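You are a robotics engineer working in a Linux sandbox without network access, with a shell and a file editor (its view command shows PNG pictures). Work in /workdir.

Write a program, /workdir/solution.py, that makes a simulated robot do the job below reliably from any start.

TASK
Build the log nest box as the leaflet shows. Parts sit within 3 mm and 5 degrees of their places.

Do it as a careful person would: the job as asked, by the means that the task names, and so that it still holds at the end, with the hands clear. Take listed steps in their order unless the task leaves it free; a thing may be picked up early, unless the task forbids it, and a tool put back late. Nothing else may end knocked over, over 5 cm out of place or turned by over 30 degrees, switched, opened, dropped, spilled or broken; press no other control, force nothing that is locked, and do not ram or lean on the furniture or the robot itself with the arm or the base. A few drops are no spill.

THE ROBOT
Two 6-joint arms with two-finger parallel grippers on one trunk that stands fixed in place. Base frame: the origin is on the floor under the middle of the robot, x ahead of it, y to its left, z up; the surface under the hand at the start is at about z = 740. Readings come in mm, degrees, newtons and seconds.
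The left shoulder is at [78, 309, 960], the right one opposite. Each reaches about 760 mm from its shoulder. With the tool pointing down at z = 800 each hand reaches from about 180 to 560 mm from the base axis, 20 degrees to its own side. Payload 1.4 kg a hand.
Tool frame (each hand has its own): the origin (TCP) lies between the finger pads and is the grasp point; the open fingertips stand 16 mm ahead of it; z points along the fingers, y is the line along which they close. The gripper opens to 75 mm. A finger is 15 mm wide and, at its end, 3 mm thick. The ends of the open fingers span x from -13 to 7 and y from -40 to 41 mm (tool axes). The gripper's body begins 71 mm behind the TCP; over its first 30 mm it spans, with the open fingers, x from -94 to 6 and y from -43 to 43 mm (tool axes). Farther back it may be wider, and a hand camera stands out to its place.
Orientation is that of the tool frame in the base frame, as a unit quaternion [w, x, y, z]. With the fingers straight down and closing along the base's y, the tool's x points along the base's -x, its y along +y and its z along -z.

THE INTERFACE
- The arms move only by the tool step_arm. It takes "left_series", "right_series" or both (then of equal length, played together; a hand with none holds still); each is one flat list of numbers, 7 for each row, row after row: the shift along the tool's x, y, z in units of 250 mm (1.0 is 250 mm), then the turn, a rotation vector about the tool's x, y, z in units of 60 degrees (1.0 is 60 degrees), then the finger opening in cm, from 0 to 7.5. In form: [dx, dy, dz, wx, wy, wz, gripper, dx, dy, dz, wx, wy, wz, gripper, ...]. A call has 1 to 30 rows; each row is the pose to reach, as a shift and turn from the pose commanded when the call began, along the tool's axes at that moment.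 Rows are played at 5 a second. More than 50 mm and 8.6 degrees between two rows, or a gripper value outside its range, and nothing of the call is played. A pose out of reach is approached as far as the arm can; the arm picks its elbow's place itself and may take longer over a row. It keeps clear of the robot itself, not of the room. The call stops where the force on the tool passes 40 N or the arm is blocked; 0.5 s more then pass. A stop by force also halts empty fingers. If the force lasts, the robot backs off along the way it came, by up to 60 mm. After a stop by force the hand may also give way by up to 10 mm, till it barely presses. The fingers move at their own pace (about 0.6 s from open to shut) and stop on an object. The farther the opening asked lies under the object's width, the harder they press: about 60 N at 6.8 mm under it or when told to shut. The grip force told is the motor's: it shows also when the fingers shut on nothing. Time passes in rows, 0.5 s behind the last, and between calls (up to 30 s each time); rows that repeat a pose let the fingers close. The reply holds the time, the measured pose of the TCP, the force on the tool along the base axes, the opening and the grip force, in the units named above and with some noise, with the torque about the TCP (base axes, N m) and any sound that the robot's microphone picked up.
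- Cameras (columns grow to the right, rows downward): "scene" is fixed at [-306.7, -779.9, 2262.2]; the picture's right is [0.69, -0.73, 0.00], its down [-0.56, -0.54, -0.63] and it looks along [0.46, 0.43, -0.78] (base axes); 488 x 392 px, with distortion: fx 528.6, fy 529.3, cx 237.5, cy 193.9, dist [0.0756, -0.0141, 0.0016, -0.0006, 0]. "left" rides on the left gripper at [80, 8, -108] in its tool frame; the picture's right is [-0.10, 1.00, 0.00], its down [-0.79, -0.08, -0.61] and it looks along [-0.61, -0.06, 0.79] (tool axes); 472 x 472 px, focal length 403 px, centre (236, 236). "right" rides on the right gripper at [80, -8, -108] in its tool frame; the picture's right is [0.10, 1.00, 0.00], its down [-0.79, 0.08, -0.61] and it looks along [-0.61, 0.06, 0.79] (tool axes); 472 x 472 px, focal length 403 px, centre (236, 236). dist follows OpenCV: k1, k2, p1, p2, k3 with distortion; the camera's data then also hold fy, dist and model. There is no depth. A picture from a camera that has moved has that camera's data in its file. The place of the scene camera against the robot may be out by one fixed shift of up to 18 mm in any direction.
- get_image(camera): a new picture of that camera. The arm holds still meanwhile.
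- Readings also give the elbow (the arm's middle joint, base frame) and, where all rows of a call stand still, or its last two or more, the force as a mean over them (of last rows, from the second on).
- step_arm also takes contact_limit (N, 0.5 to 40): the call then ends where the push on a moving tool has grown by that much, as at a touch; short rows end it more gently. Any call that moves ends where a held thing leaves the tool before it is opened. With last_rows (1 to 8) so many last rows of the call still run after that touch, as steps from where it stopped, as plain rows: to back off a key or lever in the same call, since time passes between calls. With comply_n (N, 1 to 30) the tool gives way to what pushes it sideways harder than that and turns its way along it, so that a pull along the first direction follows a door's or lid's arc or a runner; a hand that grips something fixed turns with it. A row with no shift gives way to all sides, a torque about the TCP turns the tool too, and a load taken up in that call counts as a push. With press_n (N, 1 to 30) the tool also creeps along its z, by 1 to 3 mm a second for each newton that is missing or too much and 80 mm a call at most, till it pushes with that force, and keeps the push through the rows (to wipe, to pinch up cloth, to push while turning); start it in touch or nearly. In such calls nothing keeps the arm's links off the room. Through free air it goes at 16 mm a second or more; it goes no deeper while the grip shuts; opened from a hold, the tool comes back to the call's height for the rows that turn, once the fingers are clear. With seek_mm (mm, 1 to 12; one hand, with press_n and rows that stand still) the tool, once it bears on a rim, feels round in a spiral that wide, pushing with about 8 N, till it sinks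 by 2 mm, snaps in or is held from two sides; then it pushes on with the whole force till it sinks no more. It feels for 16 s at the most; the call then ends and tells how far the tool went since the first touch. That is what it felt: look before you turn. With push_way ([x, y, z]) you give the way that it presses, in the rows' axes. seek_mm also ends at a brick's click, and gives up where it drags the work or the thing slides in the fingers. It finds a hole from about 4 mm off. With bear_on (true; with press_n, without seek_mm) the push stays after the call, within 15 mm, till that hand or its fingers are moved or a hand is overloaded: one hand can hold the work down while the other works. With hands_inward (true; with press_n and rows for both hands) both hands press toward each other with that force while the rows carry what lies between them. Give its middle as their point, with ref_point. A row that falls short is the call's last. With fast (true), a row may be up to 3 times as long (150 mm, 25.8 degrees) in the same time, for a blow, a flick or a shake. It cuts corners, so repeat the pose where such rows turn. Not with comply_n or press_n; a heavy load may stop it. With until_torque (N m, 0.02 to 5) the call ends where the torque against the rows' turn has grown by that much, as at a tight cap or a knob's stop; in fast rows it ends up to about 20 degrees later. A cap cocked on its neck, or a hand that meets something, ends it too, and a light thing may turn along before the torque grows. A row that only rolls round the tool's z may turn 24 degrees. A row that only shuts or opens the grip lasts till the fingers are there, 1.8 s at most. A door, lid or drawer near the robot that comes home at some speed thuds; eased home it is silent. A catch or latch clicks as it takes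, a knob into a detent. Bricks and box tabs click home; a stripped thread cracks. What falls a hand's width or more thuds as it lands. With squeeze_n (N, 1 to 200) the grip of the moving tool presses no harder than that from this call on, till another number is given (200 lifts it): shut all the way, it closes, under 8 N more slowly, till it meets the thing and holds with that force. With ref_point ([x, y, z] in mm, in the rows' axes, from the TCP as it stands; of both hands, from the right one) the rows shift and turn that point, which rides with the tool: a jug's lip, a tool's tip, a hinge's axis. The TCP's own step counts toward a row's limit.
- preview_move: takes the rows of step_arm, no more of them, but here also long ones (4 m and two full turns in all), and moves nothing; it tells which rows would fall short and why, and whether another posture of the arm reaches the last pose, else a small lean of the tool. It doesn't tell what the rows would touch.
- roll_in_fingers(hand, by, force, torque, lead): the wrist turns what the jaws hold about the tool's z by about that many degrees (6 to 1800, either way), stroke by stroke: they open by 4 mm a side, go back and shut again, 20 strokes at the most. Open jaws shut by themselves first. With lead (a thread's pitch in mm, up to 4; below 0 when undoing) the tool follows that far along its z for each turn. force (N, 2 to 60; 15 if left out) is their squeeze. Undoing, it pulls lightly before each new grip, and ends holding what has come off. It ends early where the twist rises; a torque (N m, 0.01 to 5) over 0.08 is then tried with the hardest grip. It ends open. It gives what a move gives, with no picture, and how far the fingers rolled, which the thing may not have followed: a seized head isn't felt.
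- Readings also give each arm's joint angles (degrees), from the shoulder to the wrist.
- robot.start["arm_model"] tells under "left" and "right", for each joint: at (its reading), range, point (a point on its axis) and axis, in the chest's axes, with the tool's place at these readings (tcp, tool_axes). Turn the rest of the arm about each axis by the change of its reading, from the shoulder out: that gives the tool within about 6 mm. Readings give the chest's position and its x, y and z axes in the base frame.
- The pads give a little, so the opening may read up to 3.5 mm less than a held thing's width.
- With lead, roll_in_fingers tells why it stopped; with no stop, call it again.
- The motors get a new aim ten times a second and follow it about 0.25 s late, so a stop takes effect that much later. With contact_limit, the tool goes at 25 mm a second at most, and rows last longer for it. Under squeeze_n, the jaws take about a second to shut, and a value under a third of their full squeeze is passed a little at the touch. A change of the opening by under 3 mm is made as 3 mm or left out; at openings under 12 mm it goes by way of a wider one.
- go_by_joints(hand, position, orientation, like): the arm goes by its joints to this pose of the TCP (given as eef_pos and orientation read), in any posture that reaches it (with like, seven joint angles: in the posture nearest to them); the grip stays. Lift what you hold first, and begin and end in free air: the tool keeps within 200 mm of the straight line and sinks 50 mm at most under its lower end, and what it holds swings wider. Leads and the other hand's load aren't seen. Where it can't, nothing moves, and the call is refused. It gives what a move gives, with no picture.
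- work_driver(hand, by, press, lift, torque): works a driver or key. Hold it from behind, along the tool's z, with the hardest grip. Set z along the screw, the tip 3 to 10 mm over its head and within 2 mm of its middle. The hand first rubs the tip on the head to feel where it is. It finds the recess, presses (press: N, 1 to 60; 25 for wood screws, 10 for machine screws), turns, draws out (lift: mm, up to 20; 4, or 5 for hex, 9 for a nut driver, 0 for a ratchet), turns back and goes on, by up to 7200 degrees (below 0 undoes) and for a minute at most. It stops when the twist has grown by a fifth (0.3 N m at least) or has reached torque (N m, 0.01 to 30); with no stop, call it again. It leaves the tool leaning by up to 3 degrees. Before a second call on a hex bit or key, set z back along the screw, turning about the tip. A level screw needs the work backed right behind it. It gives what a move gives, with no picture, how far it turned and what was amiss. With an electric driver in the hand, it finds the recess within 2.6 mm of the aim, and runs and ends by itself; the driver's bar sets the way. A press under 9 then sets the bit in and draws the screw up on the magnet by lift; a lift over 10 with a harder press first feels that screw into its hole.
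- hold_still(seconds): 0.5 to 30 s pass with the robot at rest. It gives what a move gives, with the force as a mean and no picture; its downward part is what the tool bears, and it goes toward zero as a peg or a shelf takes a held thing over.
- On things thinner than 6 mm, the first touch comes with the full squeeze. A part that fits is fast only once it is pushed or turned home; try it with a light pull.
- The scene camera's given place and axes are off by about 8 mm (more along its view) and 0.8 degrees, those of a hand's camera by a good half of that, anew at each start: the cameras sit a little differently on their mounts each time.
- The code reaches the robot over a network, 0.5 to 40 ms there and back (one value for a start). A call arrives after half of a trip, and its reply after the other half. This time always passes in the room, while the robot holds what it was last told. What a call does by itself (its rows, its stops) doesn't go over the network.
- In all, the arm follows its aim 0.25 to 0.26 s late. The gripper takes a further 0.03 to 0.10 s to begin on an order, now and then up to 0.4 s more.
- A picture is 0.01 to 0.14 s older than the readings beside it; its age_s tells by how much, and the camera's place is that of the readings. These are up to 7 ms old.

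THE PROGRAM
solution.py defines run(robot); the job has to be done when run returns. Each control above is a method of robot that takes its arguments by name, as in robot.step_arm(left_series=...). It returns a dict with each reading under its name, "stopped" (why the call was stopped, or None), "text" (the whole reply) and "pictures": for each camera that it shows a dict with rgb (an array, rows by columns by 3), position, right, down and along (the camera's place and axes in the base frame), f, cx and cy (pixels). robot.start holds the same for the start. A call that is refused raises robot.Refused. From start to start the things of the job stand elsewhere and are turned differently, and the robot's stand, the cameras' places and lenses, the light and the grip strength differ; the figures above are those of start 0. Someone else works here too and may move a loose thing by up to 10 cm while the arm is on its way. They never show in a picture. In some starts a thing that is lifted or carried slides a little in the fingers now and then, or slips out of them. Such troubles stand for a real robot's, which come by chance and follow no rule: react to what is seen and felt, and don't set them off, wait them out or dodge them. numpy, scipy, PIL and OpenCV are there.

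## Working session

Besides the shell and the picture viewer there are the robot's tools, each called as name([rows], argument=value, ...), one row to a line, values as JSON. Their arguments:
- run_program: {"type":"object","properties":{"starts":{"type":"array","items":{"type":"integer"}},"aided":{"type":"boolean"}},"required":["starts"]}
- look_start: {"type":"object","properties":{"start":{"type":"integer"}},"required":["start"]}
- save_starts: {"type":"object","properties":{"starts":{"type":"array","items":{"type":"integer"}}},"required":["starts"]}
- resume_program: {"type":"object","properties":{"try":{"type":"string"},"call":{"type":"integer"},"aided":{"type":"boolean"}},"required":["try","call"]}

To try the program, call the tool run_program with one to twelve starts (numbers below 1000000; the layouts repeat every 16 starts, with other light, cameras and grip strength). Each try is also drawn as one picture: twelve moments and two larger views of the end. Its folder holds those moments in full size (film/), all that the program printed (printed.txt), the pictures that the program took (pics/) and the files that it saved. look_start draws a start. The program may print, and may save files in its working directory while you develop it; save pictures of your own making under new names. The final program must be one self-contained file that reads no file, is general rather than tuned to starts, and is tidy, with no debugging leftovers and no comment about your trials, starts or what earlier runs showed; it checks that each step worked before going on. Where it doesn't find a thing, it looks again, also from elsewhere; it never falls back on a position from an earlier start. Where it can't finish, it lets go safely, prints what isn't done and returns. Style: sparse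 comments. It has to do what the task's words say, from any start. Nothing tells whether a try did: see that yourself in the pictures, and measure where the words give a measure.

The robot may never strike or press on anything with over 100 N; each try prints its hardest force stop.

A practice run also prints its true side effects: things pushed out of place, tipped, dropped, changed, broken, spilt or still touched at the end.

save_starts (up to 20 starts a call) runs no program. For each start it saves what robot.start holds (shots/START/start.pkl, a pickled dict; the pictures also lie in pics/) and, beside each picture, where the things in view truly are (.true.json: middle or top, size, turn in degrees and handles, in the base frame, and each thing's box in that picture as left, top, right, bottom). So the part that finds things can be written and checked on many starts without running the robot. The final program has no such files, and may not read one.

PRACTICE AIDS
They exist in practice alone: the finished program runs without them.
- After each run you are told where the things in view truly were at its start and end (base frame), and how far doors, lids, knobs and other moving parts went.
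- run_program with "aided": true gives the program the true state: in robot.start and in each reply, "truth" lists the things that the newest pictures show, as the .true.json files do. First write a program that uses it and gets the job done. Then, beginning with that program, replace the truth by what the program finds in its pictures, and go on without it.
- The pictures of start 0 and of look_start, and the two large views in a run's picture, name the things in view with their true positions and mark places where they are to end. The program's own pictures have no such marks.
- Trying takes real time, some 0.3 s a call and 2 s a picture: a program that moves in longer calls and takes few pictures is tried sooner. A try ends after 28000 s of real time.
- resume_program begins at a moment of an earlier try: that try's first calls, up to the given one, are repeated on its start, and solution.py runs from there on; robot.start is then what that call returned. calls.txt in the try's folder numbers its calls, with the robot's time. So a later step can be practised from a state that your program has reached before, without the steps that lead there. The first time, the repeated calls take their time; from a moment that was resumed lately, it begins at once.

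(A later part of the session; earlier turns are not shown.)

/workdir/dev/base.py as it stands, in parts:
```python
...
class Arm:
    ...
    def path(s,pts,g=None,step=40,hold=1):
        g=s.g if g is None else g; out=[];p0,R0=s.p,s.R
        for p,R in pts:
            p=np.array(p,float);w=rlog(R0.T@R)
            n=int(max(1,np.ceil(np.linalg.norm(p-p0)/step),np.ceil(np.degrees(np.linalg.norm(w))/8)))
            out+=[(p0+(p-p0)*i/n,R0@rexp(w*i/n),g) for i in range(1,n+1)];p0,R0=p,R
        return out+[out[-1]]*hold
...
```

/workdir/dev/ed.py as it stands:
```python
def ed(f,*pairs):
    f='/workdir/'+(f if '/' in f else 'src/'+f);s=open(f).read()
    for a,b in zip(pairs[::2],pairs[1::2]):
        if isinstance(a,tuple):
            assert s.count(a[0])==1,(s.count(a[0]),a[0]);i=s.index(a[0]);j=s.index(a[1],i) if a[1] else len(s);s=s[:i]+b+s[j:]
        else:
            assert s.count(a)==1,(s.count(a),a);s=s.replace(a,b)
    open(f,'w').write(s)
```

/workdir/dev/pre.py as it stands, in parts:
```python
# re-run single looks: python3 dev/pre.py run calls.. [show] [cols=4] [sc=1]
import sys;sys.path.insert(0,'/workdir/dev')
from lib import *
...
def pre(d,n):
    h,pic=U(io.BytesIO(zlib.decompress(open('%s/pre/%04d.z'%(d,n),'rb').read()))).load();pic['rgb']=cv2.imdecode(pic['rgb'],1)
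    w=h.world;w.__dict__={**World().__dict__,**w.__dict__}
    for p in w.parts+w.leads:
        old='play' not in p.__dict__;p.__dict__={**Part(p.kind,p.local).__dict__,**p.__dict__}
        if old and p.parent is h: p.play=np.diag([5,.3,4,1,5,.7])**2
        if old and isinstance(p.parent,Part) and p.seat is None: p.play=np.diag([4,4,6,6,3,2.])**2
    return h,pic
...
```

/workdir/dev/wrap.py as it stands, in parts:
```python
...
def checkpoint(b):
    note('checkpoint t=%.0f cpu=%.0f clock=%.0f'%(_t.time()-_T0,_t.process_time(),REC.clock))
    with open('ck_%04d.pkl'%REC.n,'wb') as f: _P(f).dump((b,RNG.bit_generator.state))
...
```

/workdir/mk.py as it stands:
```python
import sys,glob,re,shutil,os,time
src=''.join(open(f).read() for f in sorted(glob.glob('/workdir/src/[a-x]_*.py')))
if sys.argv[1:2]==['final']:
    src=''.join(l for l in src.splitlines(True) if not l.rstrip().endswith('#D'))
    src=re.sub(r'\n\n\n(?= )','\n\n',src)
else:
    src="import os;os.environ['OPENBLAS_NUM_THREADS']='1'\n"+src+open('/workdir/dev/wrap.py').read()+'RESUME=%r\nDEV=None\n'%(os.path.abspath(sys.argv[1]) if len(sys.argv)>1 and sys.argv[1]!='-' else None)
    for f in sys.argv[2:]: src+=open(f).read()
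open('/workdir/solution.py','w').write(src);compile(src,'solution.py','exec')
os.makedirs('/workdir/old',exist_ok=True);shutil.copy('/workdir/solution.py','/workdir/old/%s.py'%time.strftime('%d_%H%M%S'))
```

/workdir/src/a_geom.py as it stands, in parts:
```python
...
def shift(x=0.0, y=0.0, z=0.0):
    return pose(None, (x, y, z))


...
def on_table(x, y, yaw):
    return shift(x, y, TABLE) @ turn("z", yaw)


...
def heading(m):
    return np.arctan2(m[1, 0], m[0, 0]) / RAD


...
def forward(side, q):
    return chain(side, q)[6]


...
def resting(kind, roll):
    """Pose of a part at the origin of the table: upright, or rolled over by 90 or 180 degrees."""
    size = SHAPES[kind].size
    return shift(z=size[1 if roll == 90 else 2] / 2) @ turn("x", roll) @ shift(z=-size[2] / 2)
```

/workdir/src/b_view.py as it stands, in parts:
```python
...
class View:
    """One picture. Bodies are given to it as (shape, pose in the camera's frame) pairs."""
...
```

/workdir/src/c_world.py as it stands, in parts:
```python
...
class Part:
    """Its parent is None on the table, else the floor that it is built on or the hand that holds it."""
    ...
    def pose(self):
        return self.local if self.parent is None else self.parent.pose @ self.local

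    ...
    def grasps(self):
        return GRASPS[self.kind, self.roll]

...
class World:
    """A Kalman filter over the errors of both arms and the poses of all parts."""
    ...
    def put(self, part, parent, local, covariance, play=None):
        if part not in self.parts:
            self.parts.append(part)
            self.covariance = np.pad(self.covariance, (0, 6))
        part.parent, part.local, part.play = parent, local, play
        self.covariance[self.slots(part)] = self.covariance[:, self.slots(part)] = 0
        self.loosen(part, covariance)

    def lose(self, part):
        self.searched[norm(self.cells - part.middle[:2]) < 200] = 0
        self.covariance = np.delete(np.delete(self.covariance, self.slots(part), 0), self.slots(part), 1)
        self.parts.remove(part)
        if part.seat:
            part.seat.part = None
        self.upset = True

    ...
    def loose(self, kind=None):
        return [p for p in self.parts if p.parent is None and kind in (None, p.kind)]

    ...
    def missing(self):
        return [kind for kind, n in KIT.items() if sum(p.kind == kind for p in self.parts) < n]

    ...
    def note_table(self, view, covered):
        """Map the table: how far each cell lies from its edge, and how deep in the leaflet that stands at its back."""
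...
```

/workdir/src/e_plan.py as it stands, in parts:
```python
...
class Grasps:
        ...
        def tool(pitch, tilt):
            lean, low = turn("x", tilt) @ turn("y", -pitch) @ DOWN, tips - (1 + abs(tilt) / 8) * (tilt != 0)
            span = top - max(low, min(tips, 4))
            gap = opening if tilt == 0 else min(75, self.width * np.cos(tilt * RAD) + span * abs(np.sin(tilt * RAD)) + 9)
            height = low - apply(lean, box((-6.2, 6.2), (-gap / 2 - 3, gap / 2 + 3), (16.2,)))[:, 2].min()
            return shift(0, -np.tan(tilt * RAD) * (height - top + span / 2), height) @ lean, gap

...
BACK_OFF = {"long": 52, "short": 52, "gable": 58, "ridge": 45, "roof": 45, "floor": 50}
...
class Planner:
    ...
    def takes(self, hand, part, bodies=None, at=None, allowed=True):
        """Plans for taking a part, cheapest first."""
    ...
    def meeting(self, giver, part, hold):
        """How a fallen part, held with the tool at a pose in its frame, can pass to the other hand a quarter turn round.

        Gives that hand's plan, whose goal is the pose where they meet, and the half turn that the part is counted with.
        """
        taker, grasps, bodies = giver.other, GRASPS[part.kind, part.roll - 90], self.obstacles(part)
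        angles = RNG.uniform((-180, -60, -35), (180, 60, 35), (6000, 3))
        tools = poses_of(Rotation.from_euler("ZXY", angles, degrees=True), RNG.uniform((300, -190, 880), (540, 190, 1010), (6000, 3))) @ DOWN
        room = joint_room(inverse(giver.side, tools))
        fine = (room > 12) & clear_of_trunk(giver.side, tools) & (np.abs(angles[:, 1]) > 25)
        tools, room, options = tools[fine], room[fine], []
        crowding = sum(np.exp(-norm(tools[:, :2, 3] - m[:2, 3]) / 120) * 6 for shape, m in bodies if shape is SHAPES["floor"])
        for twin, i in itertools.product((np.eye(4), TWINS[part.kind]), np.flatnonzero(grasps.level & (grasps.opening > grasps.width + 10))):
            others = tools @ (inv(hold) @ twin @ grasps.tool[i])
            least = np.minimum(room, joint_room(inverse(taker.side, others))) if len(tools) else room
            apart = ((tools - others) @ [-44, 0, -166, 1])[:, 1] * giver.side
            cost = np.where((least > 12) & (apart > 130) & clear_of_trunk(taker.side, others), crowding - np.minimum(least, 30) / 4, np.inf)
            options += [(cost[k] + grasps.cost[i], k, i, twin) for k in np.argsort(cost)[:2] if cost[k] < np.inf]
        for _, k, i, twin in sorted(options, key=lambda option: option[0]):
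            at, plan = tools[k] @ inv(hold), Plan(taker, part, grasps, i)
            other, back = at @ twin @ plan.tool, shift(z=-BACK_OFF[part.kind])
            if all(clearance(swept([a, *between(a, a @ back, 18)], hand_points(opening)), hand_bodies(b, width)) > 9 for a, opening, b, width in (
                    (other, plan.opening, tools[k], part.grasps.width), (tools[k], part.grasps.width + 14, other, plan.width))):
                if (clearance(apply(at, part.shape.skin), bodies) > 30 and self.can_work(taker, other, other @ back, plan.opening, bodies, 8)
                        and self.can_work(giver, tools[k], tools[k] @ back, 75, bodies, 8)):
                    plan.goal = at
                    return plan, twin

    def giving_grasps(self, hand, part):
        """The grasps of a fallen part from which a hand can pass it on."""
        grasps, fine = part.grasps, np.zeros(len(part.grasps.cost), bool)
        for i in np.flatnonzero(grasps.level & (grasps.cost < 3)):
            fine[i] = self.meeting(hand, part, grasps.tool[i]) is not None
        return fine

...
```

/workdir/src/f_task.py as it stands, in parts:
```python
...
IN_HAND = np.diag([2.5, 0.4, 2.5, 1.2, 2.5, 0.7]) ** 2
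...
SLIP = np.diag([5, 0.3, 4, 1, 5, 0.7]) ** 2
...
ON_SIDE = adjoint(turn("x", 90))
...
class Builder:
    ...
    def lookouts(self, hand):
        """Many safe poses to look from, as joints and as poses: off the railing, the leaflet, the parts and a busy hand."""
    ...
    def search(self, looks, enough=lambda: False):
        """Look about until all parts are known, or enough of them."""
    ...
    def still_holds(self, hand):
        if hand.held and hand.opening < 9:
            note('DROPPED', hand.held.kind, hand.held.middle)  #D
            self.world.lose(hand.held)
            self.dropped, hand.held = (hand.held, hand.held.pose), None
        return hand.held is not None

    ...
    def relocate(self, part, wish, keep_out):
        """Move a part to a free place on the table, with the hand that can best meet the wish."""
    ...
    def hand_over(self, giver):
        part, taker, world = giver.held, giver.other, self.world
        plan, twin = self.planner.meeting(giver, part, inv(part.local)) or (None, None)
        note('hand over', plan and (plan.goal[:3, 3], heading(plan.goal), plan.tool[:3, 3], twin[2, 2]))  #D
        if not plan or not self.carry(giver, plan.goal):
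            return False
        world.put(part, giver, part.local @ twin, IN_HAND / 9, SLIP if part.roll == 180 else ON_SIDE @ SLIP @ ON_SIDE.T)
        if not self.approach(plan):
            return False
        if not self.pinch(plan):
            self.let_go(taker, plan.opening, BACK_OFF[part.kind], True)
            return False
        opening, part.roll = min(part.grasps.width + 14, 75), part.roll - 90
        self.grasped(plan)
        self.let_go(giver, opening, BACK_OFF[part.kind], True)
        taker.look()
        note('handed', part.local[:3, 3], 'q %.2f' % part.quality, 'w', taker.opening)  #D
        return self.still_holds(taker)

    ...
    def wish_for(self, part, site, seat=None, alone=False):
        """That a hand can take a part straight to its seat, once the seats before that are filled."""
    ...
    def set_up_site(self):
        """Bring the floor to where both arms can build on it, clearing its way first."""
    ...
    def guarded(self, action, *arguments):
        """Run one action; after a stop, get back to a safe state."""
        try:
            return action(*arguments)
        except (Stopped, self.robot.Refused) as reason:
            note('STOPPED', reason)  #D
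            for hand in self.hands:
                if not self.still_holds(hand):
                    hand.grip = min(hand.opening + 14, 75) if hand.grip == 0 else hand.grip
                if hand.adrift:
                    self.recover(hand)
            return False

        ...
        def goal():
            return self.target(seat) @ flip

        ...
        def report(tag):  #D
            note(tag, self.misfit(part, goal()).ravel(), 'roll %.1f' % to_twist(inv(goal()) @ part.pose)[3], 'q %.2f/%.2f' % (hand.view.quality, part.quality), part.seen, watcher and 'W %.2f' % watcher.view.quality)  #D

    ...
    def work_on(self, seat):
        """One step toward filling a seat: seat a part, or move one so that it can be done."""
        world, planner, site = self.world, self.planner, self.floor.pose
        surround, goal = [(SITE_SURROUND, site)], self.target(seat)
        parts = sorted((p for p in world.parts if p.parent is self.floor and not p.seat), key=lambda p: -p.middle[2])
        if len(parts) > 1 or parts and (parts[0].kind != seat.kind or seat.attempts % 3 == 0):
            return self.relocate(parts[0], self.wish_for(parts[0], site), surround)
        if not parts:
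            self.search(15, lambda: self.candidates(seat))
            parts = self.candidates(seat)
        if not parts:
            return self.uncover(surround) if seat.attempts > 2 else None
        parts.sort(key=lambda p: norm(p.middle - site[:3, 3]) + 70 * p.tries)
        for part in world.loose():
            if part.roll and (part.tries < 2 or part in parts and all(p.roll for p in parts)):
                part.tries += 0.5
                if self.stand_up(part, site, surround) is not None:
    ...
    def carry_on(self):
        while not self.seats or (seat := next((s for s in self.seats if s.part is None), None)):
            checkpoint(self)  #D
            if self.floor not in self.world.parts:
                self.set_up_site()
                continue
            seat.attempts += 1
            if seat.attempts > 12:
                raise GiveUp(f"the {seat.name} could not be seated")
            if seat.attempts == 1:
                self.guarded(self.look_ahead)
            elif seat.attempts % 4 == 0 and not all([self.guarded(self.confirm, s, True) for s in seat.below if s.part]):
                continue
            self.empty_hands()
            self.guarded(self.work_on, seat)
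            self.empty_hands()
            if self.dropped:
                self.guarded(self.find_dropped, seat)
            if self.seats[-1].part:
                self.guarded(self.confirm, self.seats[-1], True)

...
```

```bash
cd /workdir && python3 - <<'E'
import sys;sys.path.insert(0,'dev')
from ed import ed
ed('f_task.py','''        world.put(part, giver, part.local @ twin, IN_HAND / 9, SLIP if part.roll == 180 else ON_SIDE @ SLIP @ ON_SIDE.T)
''','',
'''        opening, part.roll = min(part.grasps.width + 14, 75), part.roll - 90
''','''        opening, part.roll, part.local = min(part.grasps.width + 14, 75), part.roll - 90, part.local @ twin
''','part, taker, world = giver.held, giver.other, self.world','part, taker = giver.held, giver.other',
'''        while not self.seats or (seat := next((s for s in self.seats if s.part is None), None)):
            checkpoint(self)  #D
            if self.floor not in self.world.parts:
                self.set_up_site()
                continue
''','''        for _ in range(150):
            checkpoint(self)  #D
            if self.floor not in self.world.parts:
                self.set_up_site()
                continue
            seat = next((s for s in self.seats if s.part is None), None)
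            if seat is None:
                return
''',
'''            return self.relocate(parts[0], self.wish_for(parts[0], site), surround)
        if not parts:
''','''            if self.relocate(parts[0], self.wish_for(parts[0], site), surround):
                world.lose(parts[0])
                self.search(5, lambda: parts[0].kind not in world.missing())
            return
        if not parts:
''',
'''                if not self.still_holds(hand):
                    return False
                report('above')''','''                if not self.still_holds(hand) or part.quality < 0.35:
                    return False
                report('above')''')
ed('e_plan.py','''            other, back = at @ twin @ plan.tool, shift(z=-BACK_OFF[part.kind])
''','''            plan.tool = twin @ plan.tool
            other, back = at @ plan.tool, shift(z=-BACK_OFF[part.kind])
''')
ed('dev/pre.py',"w=h.world;w.__dict__={**World().__dict__,**w.__dict__}","w=h.world;stale='inland' not in w.__dict__;w.__dict__={**World().__dict__,**w.__dict__}\n    if stale:\n        v=View(pic,h.camera,h.opening);v.eye=h.pose@h.camera.mount;w.note_table(v,np.ones(v.colour.shape,bool))",
"p.__dict__={**Part(p.kind,p.local).__dict__,**p.__dict__}","p.__dict__={**Part(p.kind,p.local,90*p.__dict__.get('fallen',0)).__dict__,**p.__dict__}")
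E
python3 mk.py; cat > /tmp/t.py <<'E'
import sys;sys.path.insert(0,'/workdir/dev')
from pl import *
lib.note=lambda *a:0
h,pic=pre('runs/012_start9',397);b=Builder.__new__(Builder);b.world=w=h.world;b.hands=sorted([h,h.other],key=lambda h:-h.side);b.planner=P=Planner(w,b.hands);b.eyes=[];b.seats=[]
for x in b.hands: x.view=View(pic,h.camera,30);x.joints=x.home;x.reading=forward(x.side,x.home)
t=time.time();print([len(b.lookouts(x)[0]) for x in b.hands],time.time()-t)
for p in w.loose('ridge')+w.loose('roof'): print(p.kind,p.roll,[(x:=next(P.takes(H,p),None)) and (x.cost,x.tilt) for H in b.hands]);w.lose(p)
for kind,roll in (('long',90),('short',90),('gable',90),('ridge',90),('ridge',180)):
    p=Part(kind,on_table(450,300,0)@resting(kind,roll),roll);w.put(p,None,p.local,np.eye(6))
    for H in b.hands:
        t=time.time();g=P.giving_grasps(H,p);G=p.grasps
        print(kind,roll,H.name,g.sum(),'of',(G.level&(G.cost<3)).sum(),'%.1fs'%(time.time()-t),end=' ')
        for i in np.flatnonzero(g)[:3]:
            m=P.meeting(H,p,G.tool[i])
            if m: print('| c%.1f x%.0f/%.0f'%(G.cost[i],G.tool[i][0,3],m[0].tool[0,3]),m[0].goal[:3,3].round(),round(heading(m[0].goal)),end=' ')
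        print()
    w.lose(p)
E
python3 /tmp/t.py
```

```text
[1058, 1006] 0.105316162109375
ridge 90 [None, (np.float64(12.476190476190476), np.int64(28))]
roof 0 [None, (np.float64(1.2142857142857142), np.int64(0))]
long 90 left 37 of 40 5.6s | c0.1 x-14/42 [315.   7. 962.] -129 | c0.1 x14/-42 [362. 166. 963.] 66 | c0.3 x-14/42 [321. -28. 988.] -138 
long 90 right 38 of 40 5.1s | c0.1 x-14/42 [497. 156. 952.] 136 | c0.1 x14/-42 [408. 186. 975.] -26 | c0.3 x-14/42 [469. 137. 887.] 141 
short 90 left 38 of 46 5.7s | c0.1 x-14/32 [354.  46. 979.] -126 | c0.3 x-14/32 [394. 182. 934.] -47 
short 90 right 38 of 46 5.8s | c0.1 x-14/32 [470. 117. 896.] 134 | c0.1 x14/-32 [475. 182. 917.] -46 | c0.3 x-14/32 [412. 161. 923.] 132 
gable 90 left 27 of 32 5.6s | c0.1 x-12/-50 [518. 202. 912.] 29 | c0.1 x12/-50 [323.  87. 966.] 58 | c0.3 x-12/50 [500. 204. 962.] -22 
gable 90 right 31 of 32 5.5s | c0.1 x-12/50 [406.  88. 943.] 139 | c0.1 x12/50 [530. 103. 907.] 175 | c0.3 x-12/50 [498. 155. 959.] 138 
ridge 90 left 28 of 40 5.7s | c0.1 x-14/40 [391. 172. 912.] -47 | c0.1 x14/-40 [366. 158. 956.] 76 | c0.3 x-14/40 [352. 113. 933.] -35 
ridge 90 right 27 of 40 5.5s | c0.1 x-14/40 [307.  59. 947.] 154 | c0.3 x-14/40 [380.  93. 949.] 145 | c0.6 x-14/40 [397. 136. 937.] 149 
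ridge 180 left 40 of 40 4.1s | c0.1 x-14/30 [519. 151. 883.] -7 | c0.1 x14/-30 [513. 170. 890.] 164 | c0.3 x-14/30 [446. 163. 950.] -13 
ridge 180 right 40 of 40 4.4s | c0.1 x-14/30 [462. 145. 926.] 21 | c0.1 x14/-30 [496. 172. 939.] -177 | c0.3 x-14/30 [432. 160. 919.] 32 
```

```bash
cd /workdir && wc -l src/*.py && ls runs | tail -20 && cat src/f_task.py
```

```text
   247 src/a_geom.py
   343 src/b_view.py
   446 src/c_world.py
   181 src/d_hand.py
   292 src/e_plan.py
   716 src/f_task.py
  2225 total
006_start2
006_start5
007_start0
007_start5
008_start0
009_start0
009_start1
009_start3
009_start4
010_start0
010_start1
010_start3
010_start4
010_start6
010_start7
011_start6
012_start0
012_start3
012_start7
012_start9
# ---------------------------------------------------------------- the job

NOTCHES = {"long": LONG_NOTCH, "short": SHORT_NOTCH, "gable": SHORT_NOTCH, "ridge": LONG_NOTCH, "roof": LONG_NOTCH}
IN_HAND = np.diag([2.5, 0.4, 2.5, 1.2, 2.5, 0.7]) ** 2
IN_SEAT = np.diag([0.9, 0.9, 0.5, 1.5, 0.3, 0.6]) ** 2
SLIP = np.diag([5, 0.3, 4, 1, 5, 0.7]) ** 2
TUMBLE = np.diag([4, 4, 6, 6, 3, 2.0]) ** 2
ON_SIDE = adjoint(turn("x", 90))
SITE_SURROUND = Shape([(OTHER, box((-125, 125), (-130, 130), (0, 100)))])


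class GiveUp(Exception):
    """The job cannot be finished."""


class Builder:
    def __init__(self, robot):
        self.robot, self.world = robot, World()
        self.hands = [Hand(robot, name, self.world) for name in SIDE]
        self.hands[0].other, self.hands[1].other = self.hands[::-1]
        self.planner, self.seats, self.eyes = Planner(self.world, self.hands), [], []
        self.floor, self.dropped = None, None

    # ---- getting about

    def travel(self, hand, q, grip=None, exact=False):
        if not hand.other.parked and not hand.other.held:
            self.park(hand.other)
        path, pace = self.planner.route(hand, q), 0.8 if hand.held else 1.0
        if exact:
            hand.settle(path, grip, pace)
        else:
            hand.play(path + [q], grip, pace)
        if hand.adrift or np.abs(hand.joints - q).max() > (1.6 if exact else 3):
            note('resync', hand.adrift, hand.joints - q)  #D
            hand.jump(q)
            if exact:
                hand.settle([q])

    def park(self, hand):
        hand.play(self.planner.route(hand, hand.home))
        if hand.adrift or not hand.parked:
            hand.jump(hand.home)

    def recover(self, hand):
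        """After a stop the commanded pose is unknown: rise into free air and set it anew."""
        for _ in range(3):
            try:
                hand.play(self.planner.raised(hand, hand.joints, min(hand.pose[2, 3] + 60, 1000)))
                hand.jump(np.clip(hand.joints, JOINT_MIN + 3, JOINT_MAX - 3))
                return
            except (Stopped, self.robot.Refused):
                continue

    # ---- finding the parts

    def prepare(self):
        for hand in sorted(self.hands, key=lambda h: -h.side * h.reading[1, 3]):
            hand.jump(hand.home)
        for hand in self.hands:
            shots = [(self.robot.start["pictures"][hand.name], self.robot.start[hand.name + "_gripper_width"])]
            self.travel(hand, inverse(hand.side, polar(hand.side, -15, 280, 1000)))
            shots.append((hand.snap(), hand.opening))
            hand.camera.calibrate([(View(picture, hand.camera, opening), opening) for picture, opening in shots])
            hand.look(shots[1][0])
            for bearing, radius, pitch in ((-42, 350, 3), (-15, 395, 8), (10, 300, 0)):
                self.travel(hand, inverse(hand.side, polar(hand.side, bearing, radius, 990, pitch)), 0)
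                hand.look()

    def lookouts(self, hand):
        """Many safe poses to look from, as joints and as poses: off the railing, the leaflet, the parts and a busy hand."""
        world = self.world
        bearing, radius, height, *angles = RNG.uniform((-70, 150, 880, -115, -35, -45), (55, 660, 1040, 115, 35, 35), (14000, 6)).T
        bearing *= hand.side
        angles[0] += bearing
        places = np.c_[radius * np.cos(bearing * RAD), radius * np.sin(bearing * RAD), height] + axis_of(hand.side) * [1, 1, 0]
        tools = poses_of(Rotation.from_euler("ZXY", np.transpose(angles), degrees=True), places) @ DOWN
        q = inverse(hand.side, tools)
        fine = (joint_room(q) > 3) & (places[:, 0] > 190) & (places[:, 1] * hand.side > -110) & clear_of_trunk(hand.side, tools)
        q, tools = q[fine][:1500], (hand.pose @ inv(hand.reading) @ tools[fine])[:1500]
        corners = swept(tools, HAND_CORNERS)
        widest = (corners[..., 1] * hand.side).max(1) * hand.side
        safe = (np.abs(widest) < 530) | (world.inland[world.cell_of(np.c_[np.full(len(widest), 450), widest])] > 10)
        safe &= world.clear_of_leaflet(corners, 30) & (corners[..., 2].min(1) > TABLE + 115)
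        for part in world.parts:
            top = apply(part.pose, part.shape.corners)[:, 2].max()
            safe &= ((norm(corners[..., :2] - part.middle[:2]) > 170) | (corners[..., 2] > top + 35)).all(1)
        if hand.other.held:
            inmost = (apply(hand.other.pose, HAND_CORNERS)[:, 1] * hand.side).max()
            safe &= (corners[..., 1] * hand.side).min(1) > inmost + 55
        return q[safe], tools[safe]

    def look_at(self, targets, cells=(), hands=None):
        """Take the view that shows most of some (part, worth) targets, best from the side, and of points on the table.

        Gives the hand that looked, if any, and the share of each target that was in view.
        """
        best = (0.03, None, None, None, None)
        for hand in hands or self.hands:
            qs, tools = self.lookouts(hand)
            if not len(qs):
                continue
            eyes, view = tools @ hand.camera.mount, hand.view
            backs, ease = np.linalg.inv(eyes), 1 / (1 + np.abs(qs - hand.joints).max(1) / 200 + 0.3 * hand.parked)
            hidden = {grip: grow(hand.camera.hidden(view, grip), 10) for grip in (0, 75)}
            for eye in self.eyes[-5:]:
                ease *= np.clip(norm(eyes[:, :3, 3] - eye) / 120, 0.4, 1)

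            def shown(points, grip):
                points = swept(backs, points)
                uv = view.pixels(points)
                inside = (np.abs(uv - view.middle) < 215).all(-1) & (points[..., 2] > 100) & (points[..., 2] < 450)
                return inside & ~view.lookup(hidden[grip], uv)

            for grip in hidden:
                score, shares = 0.02 * shown(np.reshape(cells, (-1, 3)), grip).sum(1), np.zeros((len(targets), len(qs)))
                for k, (part, worth) in enumerate(targets):
                    shares[k] = shown(apply(part.pose, part.shape.skin[::9] * [1.15, 1, 1]), grip).mean(1)
                    towards = eyes[:, :3, 3] - part.middle
                    side_on = np.minimum(np.abs(towards @ part.pose[:3, 1]) / norm(towards), 0.5 if part.parent is None else 1)
                    score = score + shares[k] ** 8 * worth * (0.3 + side_on) * np.minimum(330 / norm(towards), 1.3)
                i = (score * ease).argmax()
                if score[i] * ease[i] > best[0]:
                    best = (score[i] * ease[i], hand, qs[i], grip, shares[:, i])
        _, hand, q, grip, shares = best
        if hand:
            self.travel(hand, q, grip)
            hand.look()
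            self.eyes.append(hand.view.eye[:3, 3])
        return hand, shares

    def search(self, looks, enough=lambda: False):
        """Look about until all parts are known, or enough of them."""
        world = self.world
        for _ in range(looks):
            if not world.missing() or enough():
                return
            leads = [p for p in world.leads if p.tries < 3.5 and world.inland[world.cell_of(p.middle)] > 10]
            unseen = (world.searched < 1) & grow(world.inland > 0, 3) & (world.leaflet < 20) & ~world.footprints(self.planner.obstacles())
            cells = world.cells[::3, ::3][unseen[::3, ::3]]
            note('search', world.missing(), len(leads), 'leads', len(cells), 'cells')  #D
            tried = [p.tries for p in leads]
            hand, shares = self.look_at([(p, (1.5 + p.likely) / (1 + p.tries)) for p in leads], np.c_[cells, np.full(len(cells), TABLE)])
            if hand is None:
                world.searched[:], world.leads, world.upset = 0, [], True
                continue
            for lead, tries, share in zip(leads, tried, shares):
                for p in world.leads:
                    p.tries = tries + share ** 3 if norm(p.middle - lead.middle) < 30 else p.tries

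    def is_holed(self, gable):
        for _ in range(4):
            if gable.hole[1] < 0.6 and gable.hole[0] < 0.1 and gable in self.world.loose():
                self.look_at([(gable, 1)])
        note('hole', gable.middle, gable.hole)  #D
        return gable.hole[0] > 0.15 * gable.hole[1]

    # ---- taking and setting down

    def approach(self, plan):
        """Bring the open fingers round a part; False if it is no longer there."""
        hand, part = plan.hand, plan.part
        built, back = isinstance(part.parent, Part), BACK_OFF[part.kind]

        def away():
            return shift(z=back) @ part.pose @ plan.tool if built else part.pose @ plan.tool @ shift(z=-back)

        planned = part.pose
        part.shunned.append((hand, plan.tool))
        for attempt in range(3):
            q = hand.solve(away())
            if joint_room(q) < -3:
                return False
            self.travel(hand, q, plan.opening, exact=True)
            hand.look()
            if part not in self.world.parts or norm(part.pose[:3, 3] - planned[:3, 3]) > 15:
                part.shunned = []
                return False
            miss = to_twist(inv(hand.pose) @ away())
            note('approach', part.kind, 'miss', miss, 'seen', part.seen, 'q %.2f %.2f' % (part.quality, hand.view.quality))  #D
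            if hand.view.quality > 0.5 and norm(miss[:3]) < 5 and norm(miss[3:]) < 2.5:
                break
        if norm(miss[:2]) > 12:
            return False
        hand.glide(part.pose @ plan.tool, 9)
        miss = to_twist(inv(hand.pose) @ part.pose @ plan.tool)
        note('at grasp', miss)  #D
        if norm(miss[:3]) > (1.5 if plan.tilt else 3) and not hand.adrift:
            hand.play(hand.dither(hand.solve(part.pose @ plan.tool, hand.joints), 1.7, 5))
            miss = to_twist(inv(hand.pose) @ part.pose @ plan.tool)
            note('at grasp', miss)  #D
        if norm(miss[:3]) > (10 if plan.tilt else 7):
            hand.glide(away())
            return False
        return True

    def pinch(self, plan, force=200):
        hand = plan.hand
        hand.fingers(0, squeeze_n=force)
        note('pinch width', hand.opening, 'tilt', plan.tilt, 'pitch %.0f' % (np.arcsin(abs(plan.tool[0, 2])) / RAD))  #D
        return abs(hand.opening - plan.width + 0.5) < 2.5 or (plan.tilt != 0 and -6 < hand.opening - plan.width < 12)

    def let_go(self, hand, opening, rise, along_fingers=False):
        hand.fingers(opening)
        hand.held = None
        hand.glide(hand.pose @ shift(z=-rise) if along_fingers else shift(z=rise) @ hand.pose, 14)

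    def pick(self, plan):
        hand, part, world = plan.hand, plan.part, self.world
        part.tries += 1
        if not self.approach(plan):
            return False
        built = isinstance(part.parent, Part)
        if not self.pinch(plan):
            world.loosen(part, flat_spread(part.local, 6, 4))
            self.let_go(hand, plan.opening, BACK_OFF[part.kind], not built)
            hand.look()
            return False
        if part.seat:
            part.seat.part, part.seat = None, None
        self.grasped(plan)
        hand.glide(shift(z=HOVER[part.kind]) @ hand.pose if built else shift(z=10) @ hand.pose @ shift(z=-38), 14)
        before = part.local  #D
        hand.look()
        note('in hand', to_twist(inv(before) @ part.local), 'seen', part.seen, 'q %.2f' % part.quality, 'w', hand.opening)  #D
        return self.still_holds(hand)

    def grasped(self, plan):
        """Note that a part is in the hand, centred and turned flat between the pads."""
        hand, part = plan.hand, plan.part
        m, width, across = inv(hand.pose) @ part.pose, part.grasps.width, 2 if part.roll == 90 else 1
        middle = apply(inv(m), np.array([0, 0, 8.0]))
        middle[across] = part.shape.centre[across]
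        middle, axis = apply(m, middle), np.cross(m[:3, across], [0, np.sign(m[1, across]), 0])
        angle = np.arcsin(norm(axis)) / RAD
        left = np.clip((hand.opening - width + 0.3) / 0.27, 0, angle) if hand.opening > width + 1 else 0
        square = from_twist(np.r_[0, 0, 0, axis / (norm(axis) + 1e-9) * (angle - left)])
        axes = ON_SIDE if part.roll == 90 else np.eye(6)
        spread = IN_HAND + np.diag([0, 0, 0, plan.tilt / 4, 0, 0]) ** 2
        self.world.put(part, hand, shift(*middle * [1, 0, 1]) @ square @ shift(*-middle) @ m, axes @ spread @ axes.T, axes @ SLIP @ axes.T)
        hand.held, part.shunned, part.handy = part, [], False

    def still_holds(self, hand):
        if hand.held and hand.opening < 9:
            note('DROPPED', hand.held.kind, hand.held.middle)  #D
            self.world.lose(hand.held)
            self.dropped, hand.held = (hand.held, hand.held.pose), None
        return hand.held is not None

    def carry(self, hand, goal):
        """Bring the held part to a pose and look; False if it was lost on the way."""
        q = hand.solve(goal @ inv(hand.held.local))
        if joint_room(q) < -3:
            return False
        self.travel(hand, q, exact=True)
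        if self.still_holds(hand):
            self.world.loosen(hand.held, np.diag([0.7, 0.05, 0.7, 0.1, 0.7, 0.1]) ** 2)
            hand.look()
        return self.still_holds(hand)

    def set_down(self, hand, wish=None, keep_out=()):
        """Put the held part on a free place of the table, if possible as wished."""
        part, world = hand.held, self.world
        for _ in range(3):
            places = (next(self.planner.parking(part, [(hand, inv(part.local))], *terms)) for terms in ((wish, keep_out), (None, keep_out), (None, ())))
            place = next(filter(None, places), None)
            if not place or not self.carry(hand, shift(z=30) @ place[1]):
                return False
            if self.planner.room_round(part, [place[1]])[0] > 5:
                break
            note('! place taken')  #D
        hand.glide(shift(z=-1.5) @ place[1] @ inv(part.local), 7)
        at = part.laid(part.pose)
        world.put(part, None, at, flat_spread(at, 3, 2))
        self.let_go(hand, min(part.grasps.width + 18, 75), BACK_OFF[part.kind], True)
        hand.look()
        note('set down', part.kind, part in world.parts, part.middle, 'q %.2f' % part.quality, 'wish', wish is not None)  #D
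        part.tries = 0
        return part in world.parts

    def relocate(self, part, wish, keep_out):
        """Move a part to a free place on the table, with the hand that can best meet the wish."""
        lifts = part.grasps.lifts
        plans = [p for hand in self.hands for p in itertools.islice(self.planner.takes(hand, part, allowed=lifts), 0, 9, 3)]
        options = []
        for aim in (wish, None) if plans else ():
            places = self.planner.parking(part, [(p.hand, p.carrying) for p in plans], aim, keep_out)
< truncated lines 316-453 >
... site, 30)] + [(SITE_SURROUND, site)]
            blockers = sorted(self.in_the_way(floor, site, 8, 22), key=lambda p: (p.tries, p.middle[0]))
            plan = None if blockers else self.slide_plan(floor, site)
            if blockers:
                blockers[0].tries += 1
                self.guarded(self.relocate, blockers[0], self.wish_for(blockers[0], site), way)
            elif plan:
                self.guarded(self.slide, plan)
            else:
                halfway = between(floor.pose, site, 35)
                plan = next(filter(None, (self.slide_plan(floor, m) for m in halfway[-2::-1])), None)
                if plan is None:
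                    raise GiveUp("the floor is out of reach")
                self.guarded(self.slide, plan)
        self.seats = self.seats_for(floor.pose)

    def guarded(self, action, *arguments):
        """Run one action; after a stop, get back to a safe state."""
        try:
            return action(*arguments)
        except (Stopped, self.robot.Refused) as reason:
            note('STOPPED', reason)  #D
            for hand in self.hands:
                if not self.still_holds(hand):
                    hand.grip = min(hand.opening + 14, 75) if hand.grip == 0 else hand.grip
                if hand.adrift:
                    self.recover(hand)
            return False

    def empty_hands(self):
        for hand in self.hands:
            for _ in range(3):
                if hand.held:
                    self.guarded(self.set_down, hand, None, [(SITE_SURROUND, p.pose) for p in self.world.loose("floor")])
            if hand.held:
                raise GiveUp("a part could not be set down")

    # ---- seating a part

    def target(self, seat):
        """The seat's pose on the floor, moved most of the way to where its supports really are."""
        if self.floor not in self.world.parts:
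            raise Stopped("the floor has been moved")
        local = seat.local
        if len(seat.below) == 2 and all(s.part for s in seat.below):
            notch = []
            for s in seat.below:
                crossing = apply(inv(s.local), local[:3, 3]) * [1, 0, 0] + [0, 0, 21]
                if s.part.local[:3, 0] @ s.local[:3, 0] < 0:
                    crossing[0] *= -1
                notch.append(apply(inv(local) @ s.part.local, crossing))
            a, b = sorted(notch, key=lambda n: n[0])
            middle = np.clip((a + b) / 2 * 0.7, -1.5, 1.5)
            local = local @ shift(*middle[:2]) @ turn("z", np.clip(0.7 * (b[1] - a[1]) / (b[0] - a[0]) / RAD, -1, 1))
        return self.floor.pose @ local

    def misfit(self, part, goal):
        """How far the part's two notches are from their places, along the goal's axes."""
        notches = box((-NOTCHES[part.kind], NOTCHES[part.kind]), (0,), (5,))
        return apply(inv(goal) @ part.pose, notches) - notches

    def off_seat(self, part, seat):
        """The part's offset from its seat as a share of what is allowed."""
        goal = self.floor.pose @ seat.local
        goal = goal if goal[:3, 0] @ part.pose[:3, 0] > 0 else goal @ HALF_TURN
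        roll = np.arctan2(*(inv(goal) @ part.pose)[2, 1:3]) / RAD
        note('sits?', seat.name, self.misfit(part, goal).ravel(), 'roll %.1f q %.2f' % (roll, part.quality), part.seen)  #D
        return max((np.abs(self.misfit(part, goal)) / [2.2 if part.kind == "roof" else 2.8, 2.8, 3.2]).max(), abs(roll) / 5)

    def descend(self, hand, joints_for, top, wiggle):
        """Lower the held part; the wrist circles meanwhile, so that the notches find each other."""
        heights = np.r_[top - 3, top - 6, np.linspace(top - 8.5, 2.5, top - 4 if wiggle else 5), 1, -1, -3, -3]
        path = np.array(hand.leading([joints_for(h - 4 * (h < 0 and not wiggle)) for h in heights], 0.02))
        radius = np.r_[0, 0, np.linspace(wiggle / 2, wiggle, len(heights) - 6), np.array([0.45, 0.2, 0, 0]) * wiggle]
        phase = np.arange(len(heights)) * 72 * RAD
        path[:, 3:5] += np.c_[np.cos(phase) / 240, np.sin(phase) / 166] * radius[:, None] / RAD
        hand.play(path)

    def seat_part(self, plan, seat):
        hand, part, world, floor = plan.hand, plan.part, self.world, self.floor
        flip = np.eye(4) if plan.goal[:3, 0] @ self.target(seat)[:3, 0] > 0 else HALF_TURN
        roof, top, watcher = part.kind == "roof", HOVER[part.kind] - 17, None

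        def goal():
            return self.target(seat) @ flip

        def joints_for(height):
            return hand.solve(shift(z=height) @ goal() @ inv(part.local), hand.joints)

        def misfit_seen():
            for camera in filter(None, (hand, watcher)):
                camera.look()
            return self.misfit(part, goal())

        def report(tag):  #D
            note(tag, self.misfit(part, goal()).ravel(), 'roll %.1f' % to_twist(inv(goal()) @ part.pose)[3], 'q %.2f/%.2f' % (hand.view.quality, part.quality), part.seen, watcher and 'W %.2f' % watcher.view.quality)  #D

        if not self.carry(hand, shift(z=HOVER[part.kind]) @ goal()):
            return False
        report('hover')  #D
        for attempt in range(5):
            if not watcher and (roof or attempt >= 2):
                watcher = self.look_at([(part, 1), (self.seats[7].part or floor, 0.5)], hands=[hand.other])[0]
            for _ in range(4):
                if joint_room(joints_for(top)) < -3:
                    return False
                hand.settle([joints_for(top)])
                miss = misfit_seen() - [0, 0, top]
                if not self.still_holds(hand) or part.quality < 0.35:
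                    return False
                report('above')  #D
                if (np.abs(miss) < [2 if roof else 2.5, 2.5, 5]).all():
                    break
            self.descend(hand, joints_for, top, 0 if roof else 4.5 + attempt / 2)
            report('felt')  #D
            world.loosen(floor, flat_spread(floor.local, 0.8, 0.4))
            world.loosen(part, np.diag([0.2, 0.05, 0.2, 0.1, 0.3, 0.1]) ** 2)
            miss = misfit_seen()
            report('down')  #D
            home = miss[:, 2].max() < 3 and np.abs(miss[:, 0]).max() < (1.6 if roof else 4)
            if home or attempt == 4 or not self.still_holds(hand):
                break
            hand.glide(shift(z=top) @ goal() @ inv(part.local), 7)
        if not hand.held:
            return False
        if home and not roof:
            world.put(part, floor, inv(floor.pose) @ goal(), IN_SEAT, TUMBLE)
        else:
            world.put(part, floor, inv(floor.pose) @ part.pose, TUMBLE / 9, TUMBLE)
        seat.part, part.seat = part, seat
        self.let_go(hand, plan.width + 13, 50)
        world.loosen(floor, flat_spread(floor.local, 1, 0.5))
        misfit_seen()
        report('released')  #D
        return self.confirm(seat, doubt=not home)

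    def confirm(self, seat, doubt):
        """Make sure that a part sits in its seat, in doubt from more sides; else strike it off."""
        part, world = seat.part, self.world
        part.play = TUMBLE
        for looks in range(4):
            clear = part.seen > 30 and part.quality > 0.5
            if not doubt and clear and self.off_seat(part, seat) < (0.8 if looks == 0 else 1):
                part.play = None
                return True
            if looks == 3 or (looks == 2 and clear):
                break
            doubt = False
            world.loosen(part, IN_SEAT)
            self.look_at([(part, 1)])
        note('! not seated', seat.name, clear)  #D
        seat.part, part.seat = None, None
        if part.quality < 0.35:
            world.lose(part)
        return False

    def candidates(self, seat):
        parts = [p for p in self.world.loose(seat.kind) if seat.holed is None or self.is_holed(p) == seat.holed]
        return [p for p in parts if p in self.world.parts]

    def above(self, seat, part=None):
        """What a hand must keep clear of at a seat: not the parts right under its fingers."""
        under = [s.part for s in self.seats if s.part and norm(s.local[:2, 3] - seat.local[:2, 3]) < 5]
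        return self.planner.obstacles(part, self.floor, *under)

    def work_on(self, seat):
        """One step toward filling a seat: seat a part, or move one so that it can be done."""
        world, planner, site = self.world, self.planner, self.floor.pose
        surround, goal = [(SITE_SURROUND, site)], self.target(seat)
        parts = sorted((p for p in world.parts if p.parent is self.floor and not p.seat), key=lambda p: -p.middle[2])
        if len(parts) > 1 or parts and (parts[0].kind != seat.kind or seat.attempts % 3 == 0):
            if self.relocate(parts[0], self.wish_for(parts[0], site), surround):
                world.lose(parts[0])
                self.search(5, lambda: parts[0].kind not in world.missing())
            return
        if not parts:
            self.search(15, lambda: self.candidates(seat))
            parts = self.candidates(seat)
        if not parts:
            return self.uncover(surround) if seat.attempts > 2 else None
        parts.sort(key=lambda p: norm(p.middle - site[:3, 3]) + 70 * p.tries)
        for part in world.loose():
            if part.roll and (part.tries < 2 or part in parts and all(p.roll for p in parts)):
                part.tries += 0.5
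                if self.stand_up(part, site, surround) is not None:
                    return
        plans = [None if p.roll else planner.transfer(p, goal, self.above(seat, p)) for p in parts]
        if plans[0] is None and any(plans) and norm(parts[0].middle - site[:3, 3]) < 250 and parts[0].tries < 2:
            if self.relocate(parts[0], self.wish_for(parts[0], site, seat), surround) is not None:
                return
        if any(plans):
            plan = min(filter(None, plans), key=lambda p: p.cost + norm(p.part.middle - site[:3, 3]) / 70 + p.part.tries)
            note('---', seat.name, 'plans', sum(map(bool, plans)), (plan.hand.name, plan.part.middle, round(plan.cost, 1)))  #D
            return self.pick(plan) and self.seat_part(plan, seat)
        note('---', seat.name, 'plans 0')  #D
        wanted = sorted(parts, key=lambda p: p.middle[0] + 50 * p.tries)
        if any(planner.seating_grasps(hand, seat.kind, goal, self.above(seat, parts[0]), 6).any() for hand in self.hands):
            for part in wanted:
                if self.relocate(part, self.wish_for(part, site, seat), surround) is not None:
                    return
            if seat.kind == "roof":
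                wanted[0].shunned = wanted[0].shunned[-2:]
                return self.draw_near(wanted[0])
            spot = wanted[0].middle
        else:
            spot = goal[:3, 3]
        for part in sorted(world.loose(), key=lambda p: norm(p.middle - spot))[:4]:
            part.shunned = []
            if part is not self.floor and self.relocate(part, None, surround + [(SITE_SURROUND, shift(*spot[:2], TABLE))]) is not None:
                return

    def uncover(self, keep_out):
        """Move the part that lies nearest to something that cannot be made out, which it may hide or prop up."""
        pairs = [(p.shape.distance(apply(inv(p.pose) @ lead.pose, lead.shape.skin)).min(), k)
                 for k, p in enumerate(self.world.loose()) for lead in self.world.leads if p is not self.floor]
        if pairs and min(pairs)[0] < 40:
            part = self.world.loose()[min(pairs)[1]]
            self.relocate(part, self.wish_for(part, self.floor.pose), keep_out + [(SITE_SURROUND, shift(*part.middle[:2], TABLE))])

    def look_ahead(self):
        """Move a late part that the walls would shut off, while it can still be reached."""
        site = self.floor.pose
        for part in self.world.loose("ridge") + self.world.loose("gable"):
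            if not part.handy and not part.roll and part.tries < 3 and norm(part.middle - site[:3, 3]) < 330 and part in self.world.parts:
                if not self.wish_for(part, site, alone=True).holds(part.pose):
                    if self.relocate(part, self.wish_for(part, site), [(SITE_SURROUND, site)]) is None:
                        continue
                part.handy = part.tries == 0

    def build(self):
        self.prepare()
        checkpoint(self)  #D
        self.carry_on()

    def carry_on(self):
        for _ in range(150):
            checkpoint(self)  #D
            if self.floor not in self.world.parts:
                self.set_up_site()
                continue
            seat = next((s for s in self.seats if s.part is None), None)
            if seat is None:
                return
            seat.attempts += 1
            if seat.attempts > 12:
                raise GiveUp(f"the {seat.name} could not be seated")
            if seat.attempts == 1:
                self.guarded(self.look_ahead)
            elif seat.attempts % 4 == 0 and not all([self.guarded(self.confirm, s, True) for s in seat.below if s.part]):
                continue
            self.empty_hands()
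            self.guarded(self.work_on, seat)
            self.empty_hands()
            if self.dropped:
                self.guarded(self.find_dropped, seat)
            if self.seats[-1].part:
                self.guarded(self.confirm, self.seats[-1], True)

    def find_dropped(self, seat):
        """A part that fell just over its seat may lie in it or near; else it is sought on the table."""
        (part, at), self.dropped, goal = self.dropped, None, self.target(seat)
        if part.kind == seat.kind and not seat.part and norm((at - goal)[:2, 3]) < 15 and not part.roll:
            goal = goal if goal[:3, 0] @ at[:3, 0] > 0 else goal @ HALF_TURN
            self.world.put(part, self.floor, inv(self.floor.pose) @ goal, TUMBLE / 4, TUMBLE)
            seat.part, part.seat = part, seat
            self.confirm(seat, True)
        self.search(10, lambda: part.kind not in self.world.missing())

    def withdraw(self):
        """Let go of anything held, as low as can be done, and take the hands away."""
        for hand in self.hands:
            if hand.held and not self.guarded(self.set_down, hand) and hand.held:
                lowest = apply(hand.held.pose, hand.held.shape.corners)[:, 2].min()
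                self.guarded(lambda: hand.play(hand.line(shift(z=TABLE - lowest) @ hand.pose), contact_limit=10))
                self.guarded(self.let_go, hand, 60, 50)
        for hand in self.hands:
            for _ in range(2):
                if not hand.parked:
                    self.guarded(self.park, hand)


def run(robot):
    builder = Builder(robot)
    try:
        builder.build()
    except (GiveUp, Stopped, robot.Refused) as reason:
        note('GiveUp:', reason)  #D
        print(f"Stopped: {reason}.")
    finally:
        builder.withdraw()
    left = [seat.name for seat in builder.seats or make_seats(1) if seat.part is None]
    print("Not done: " + ", ".join(left) + "." if left else "The nest box is built.")
```

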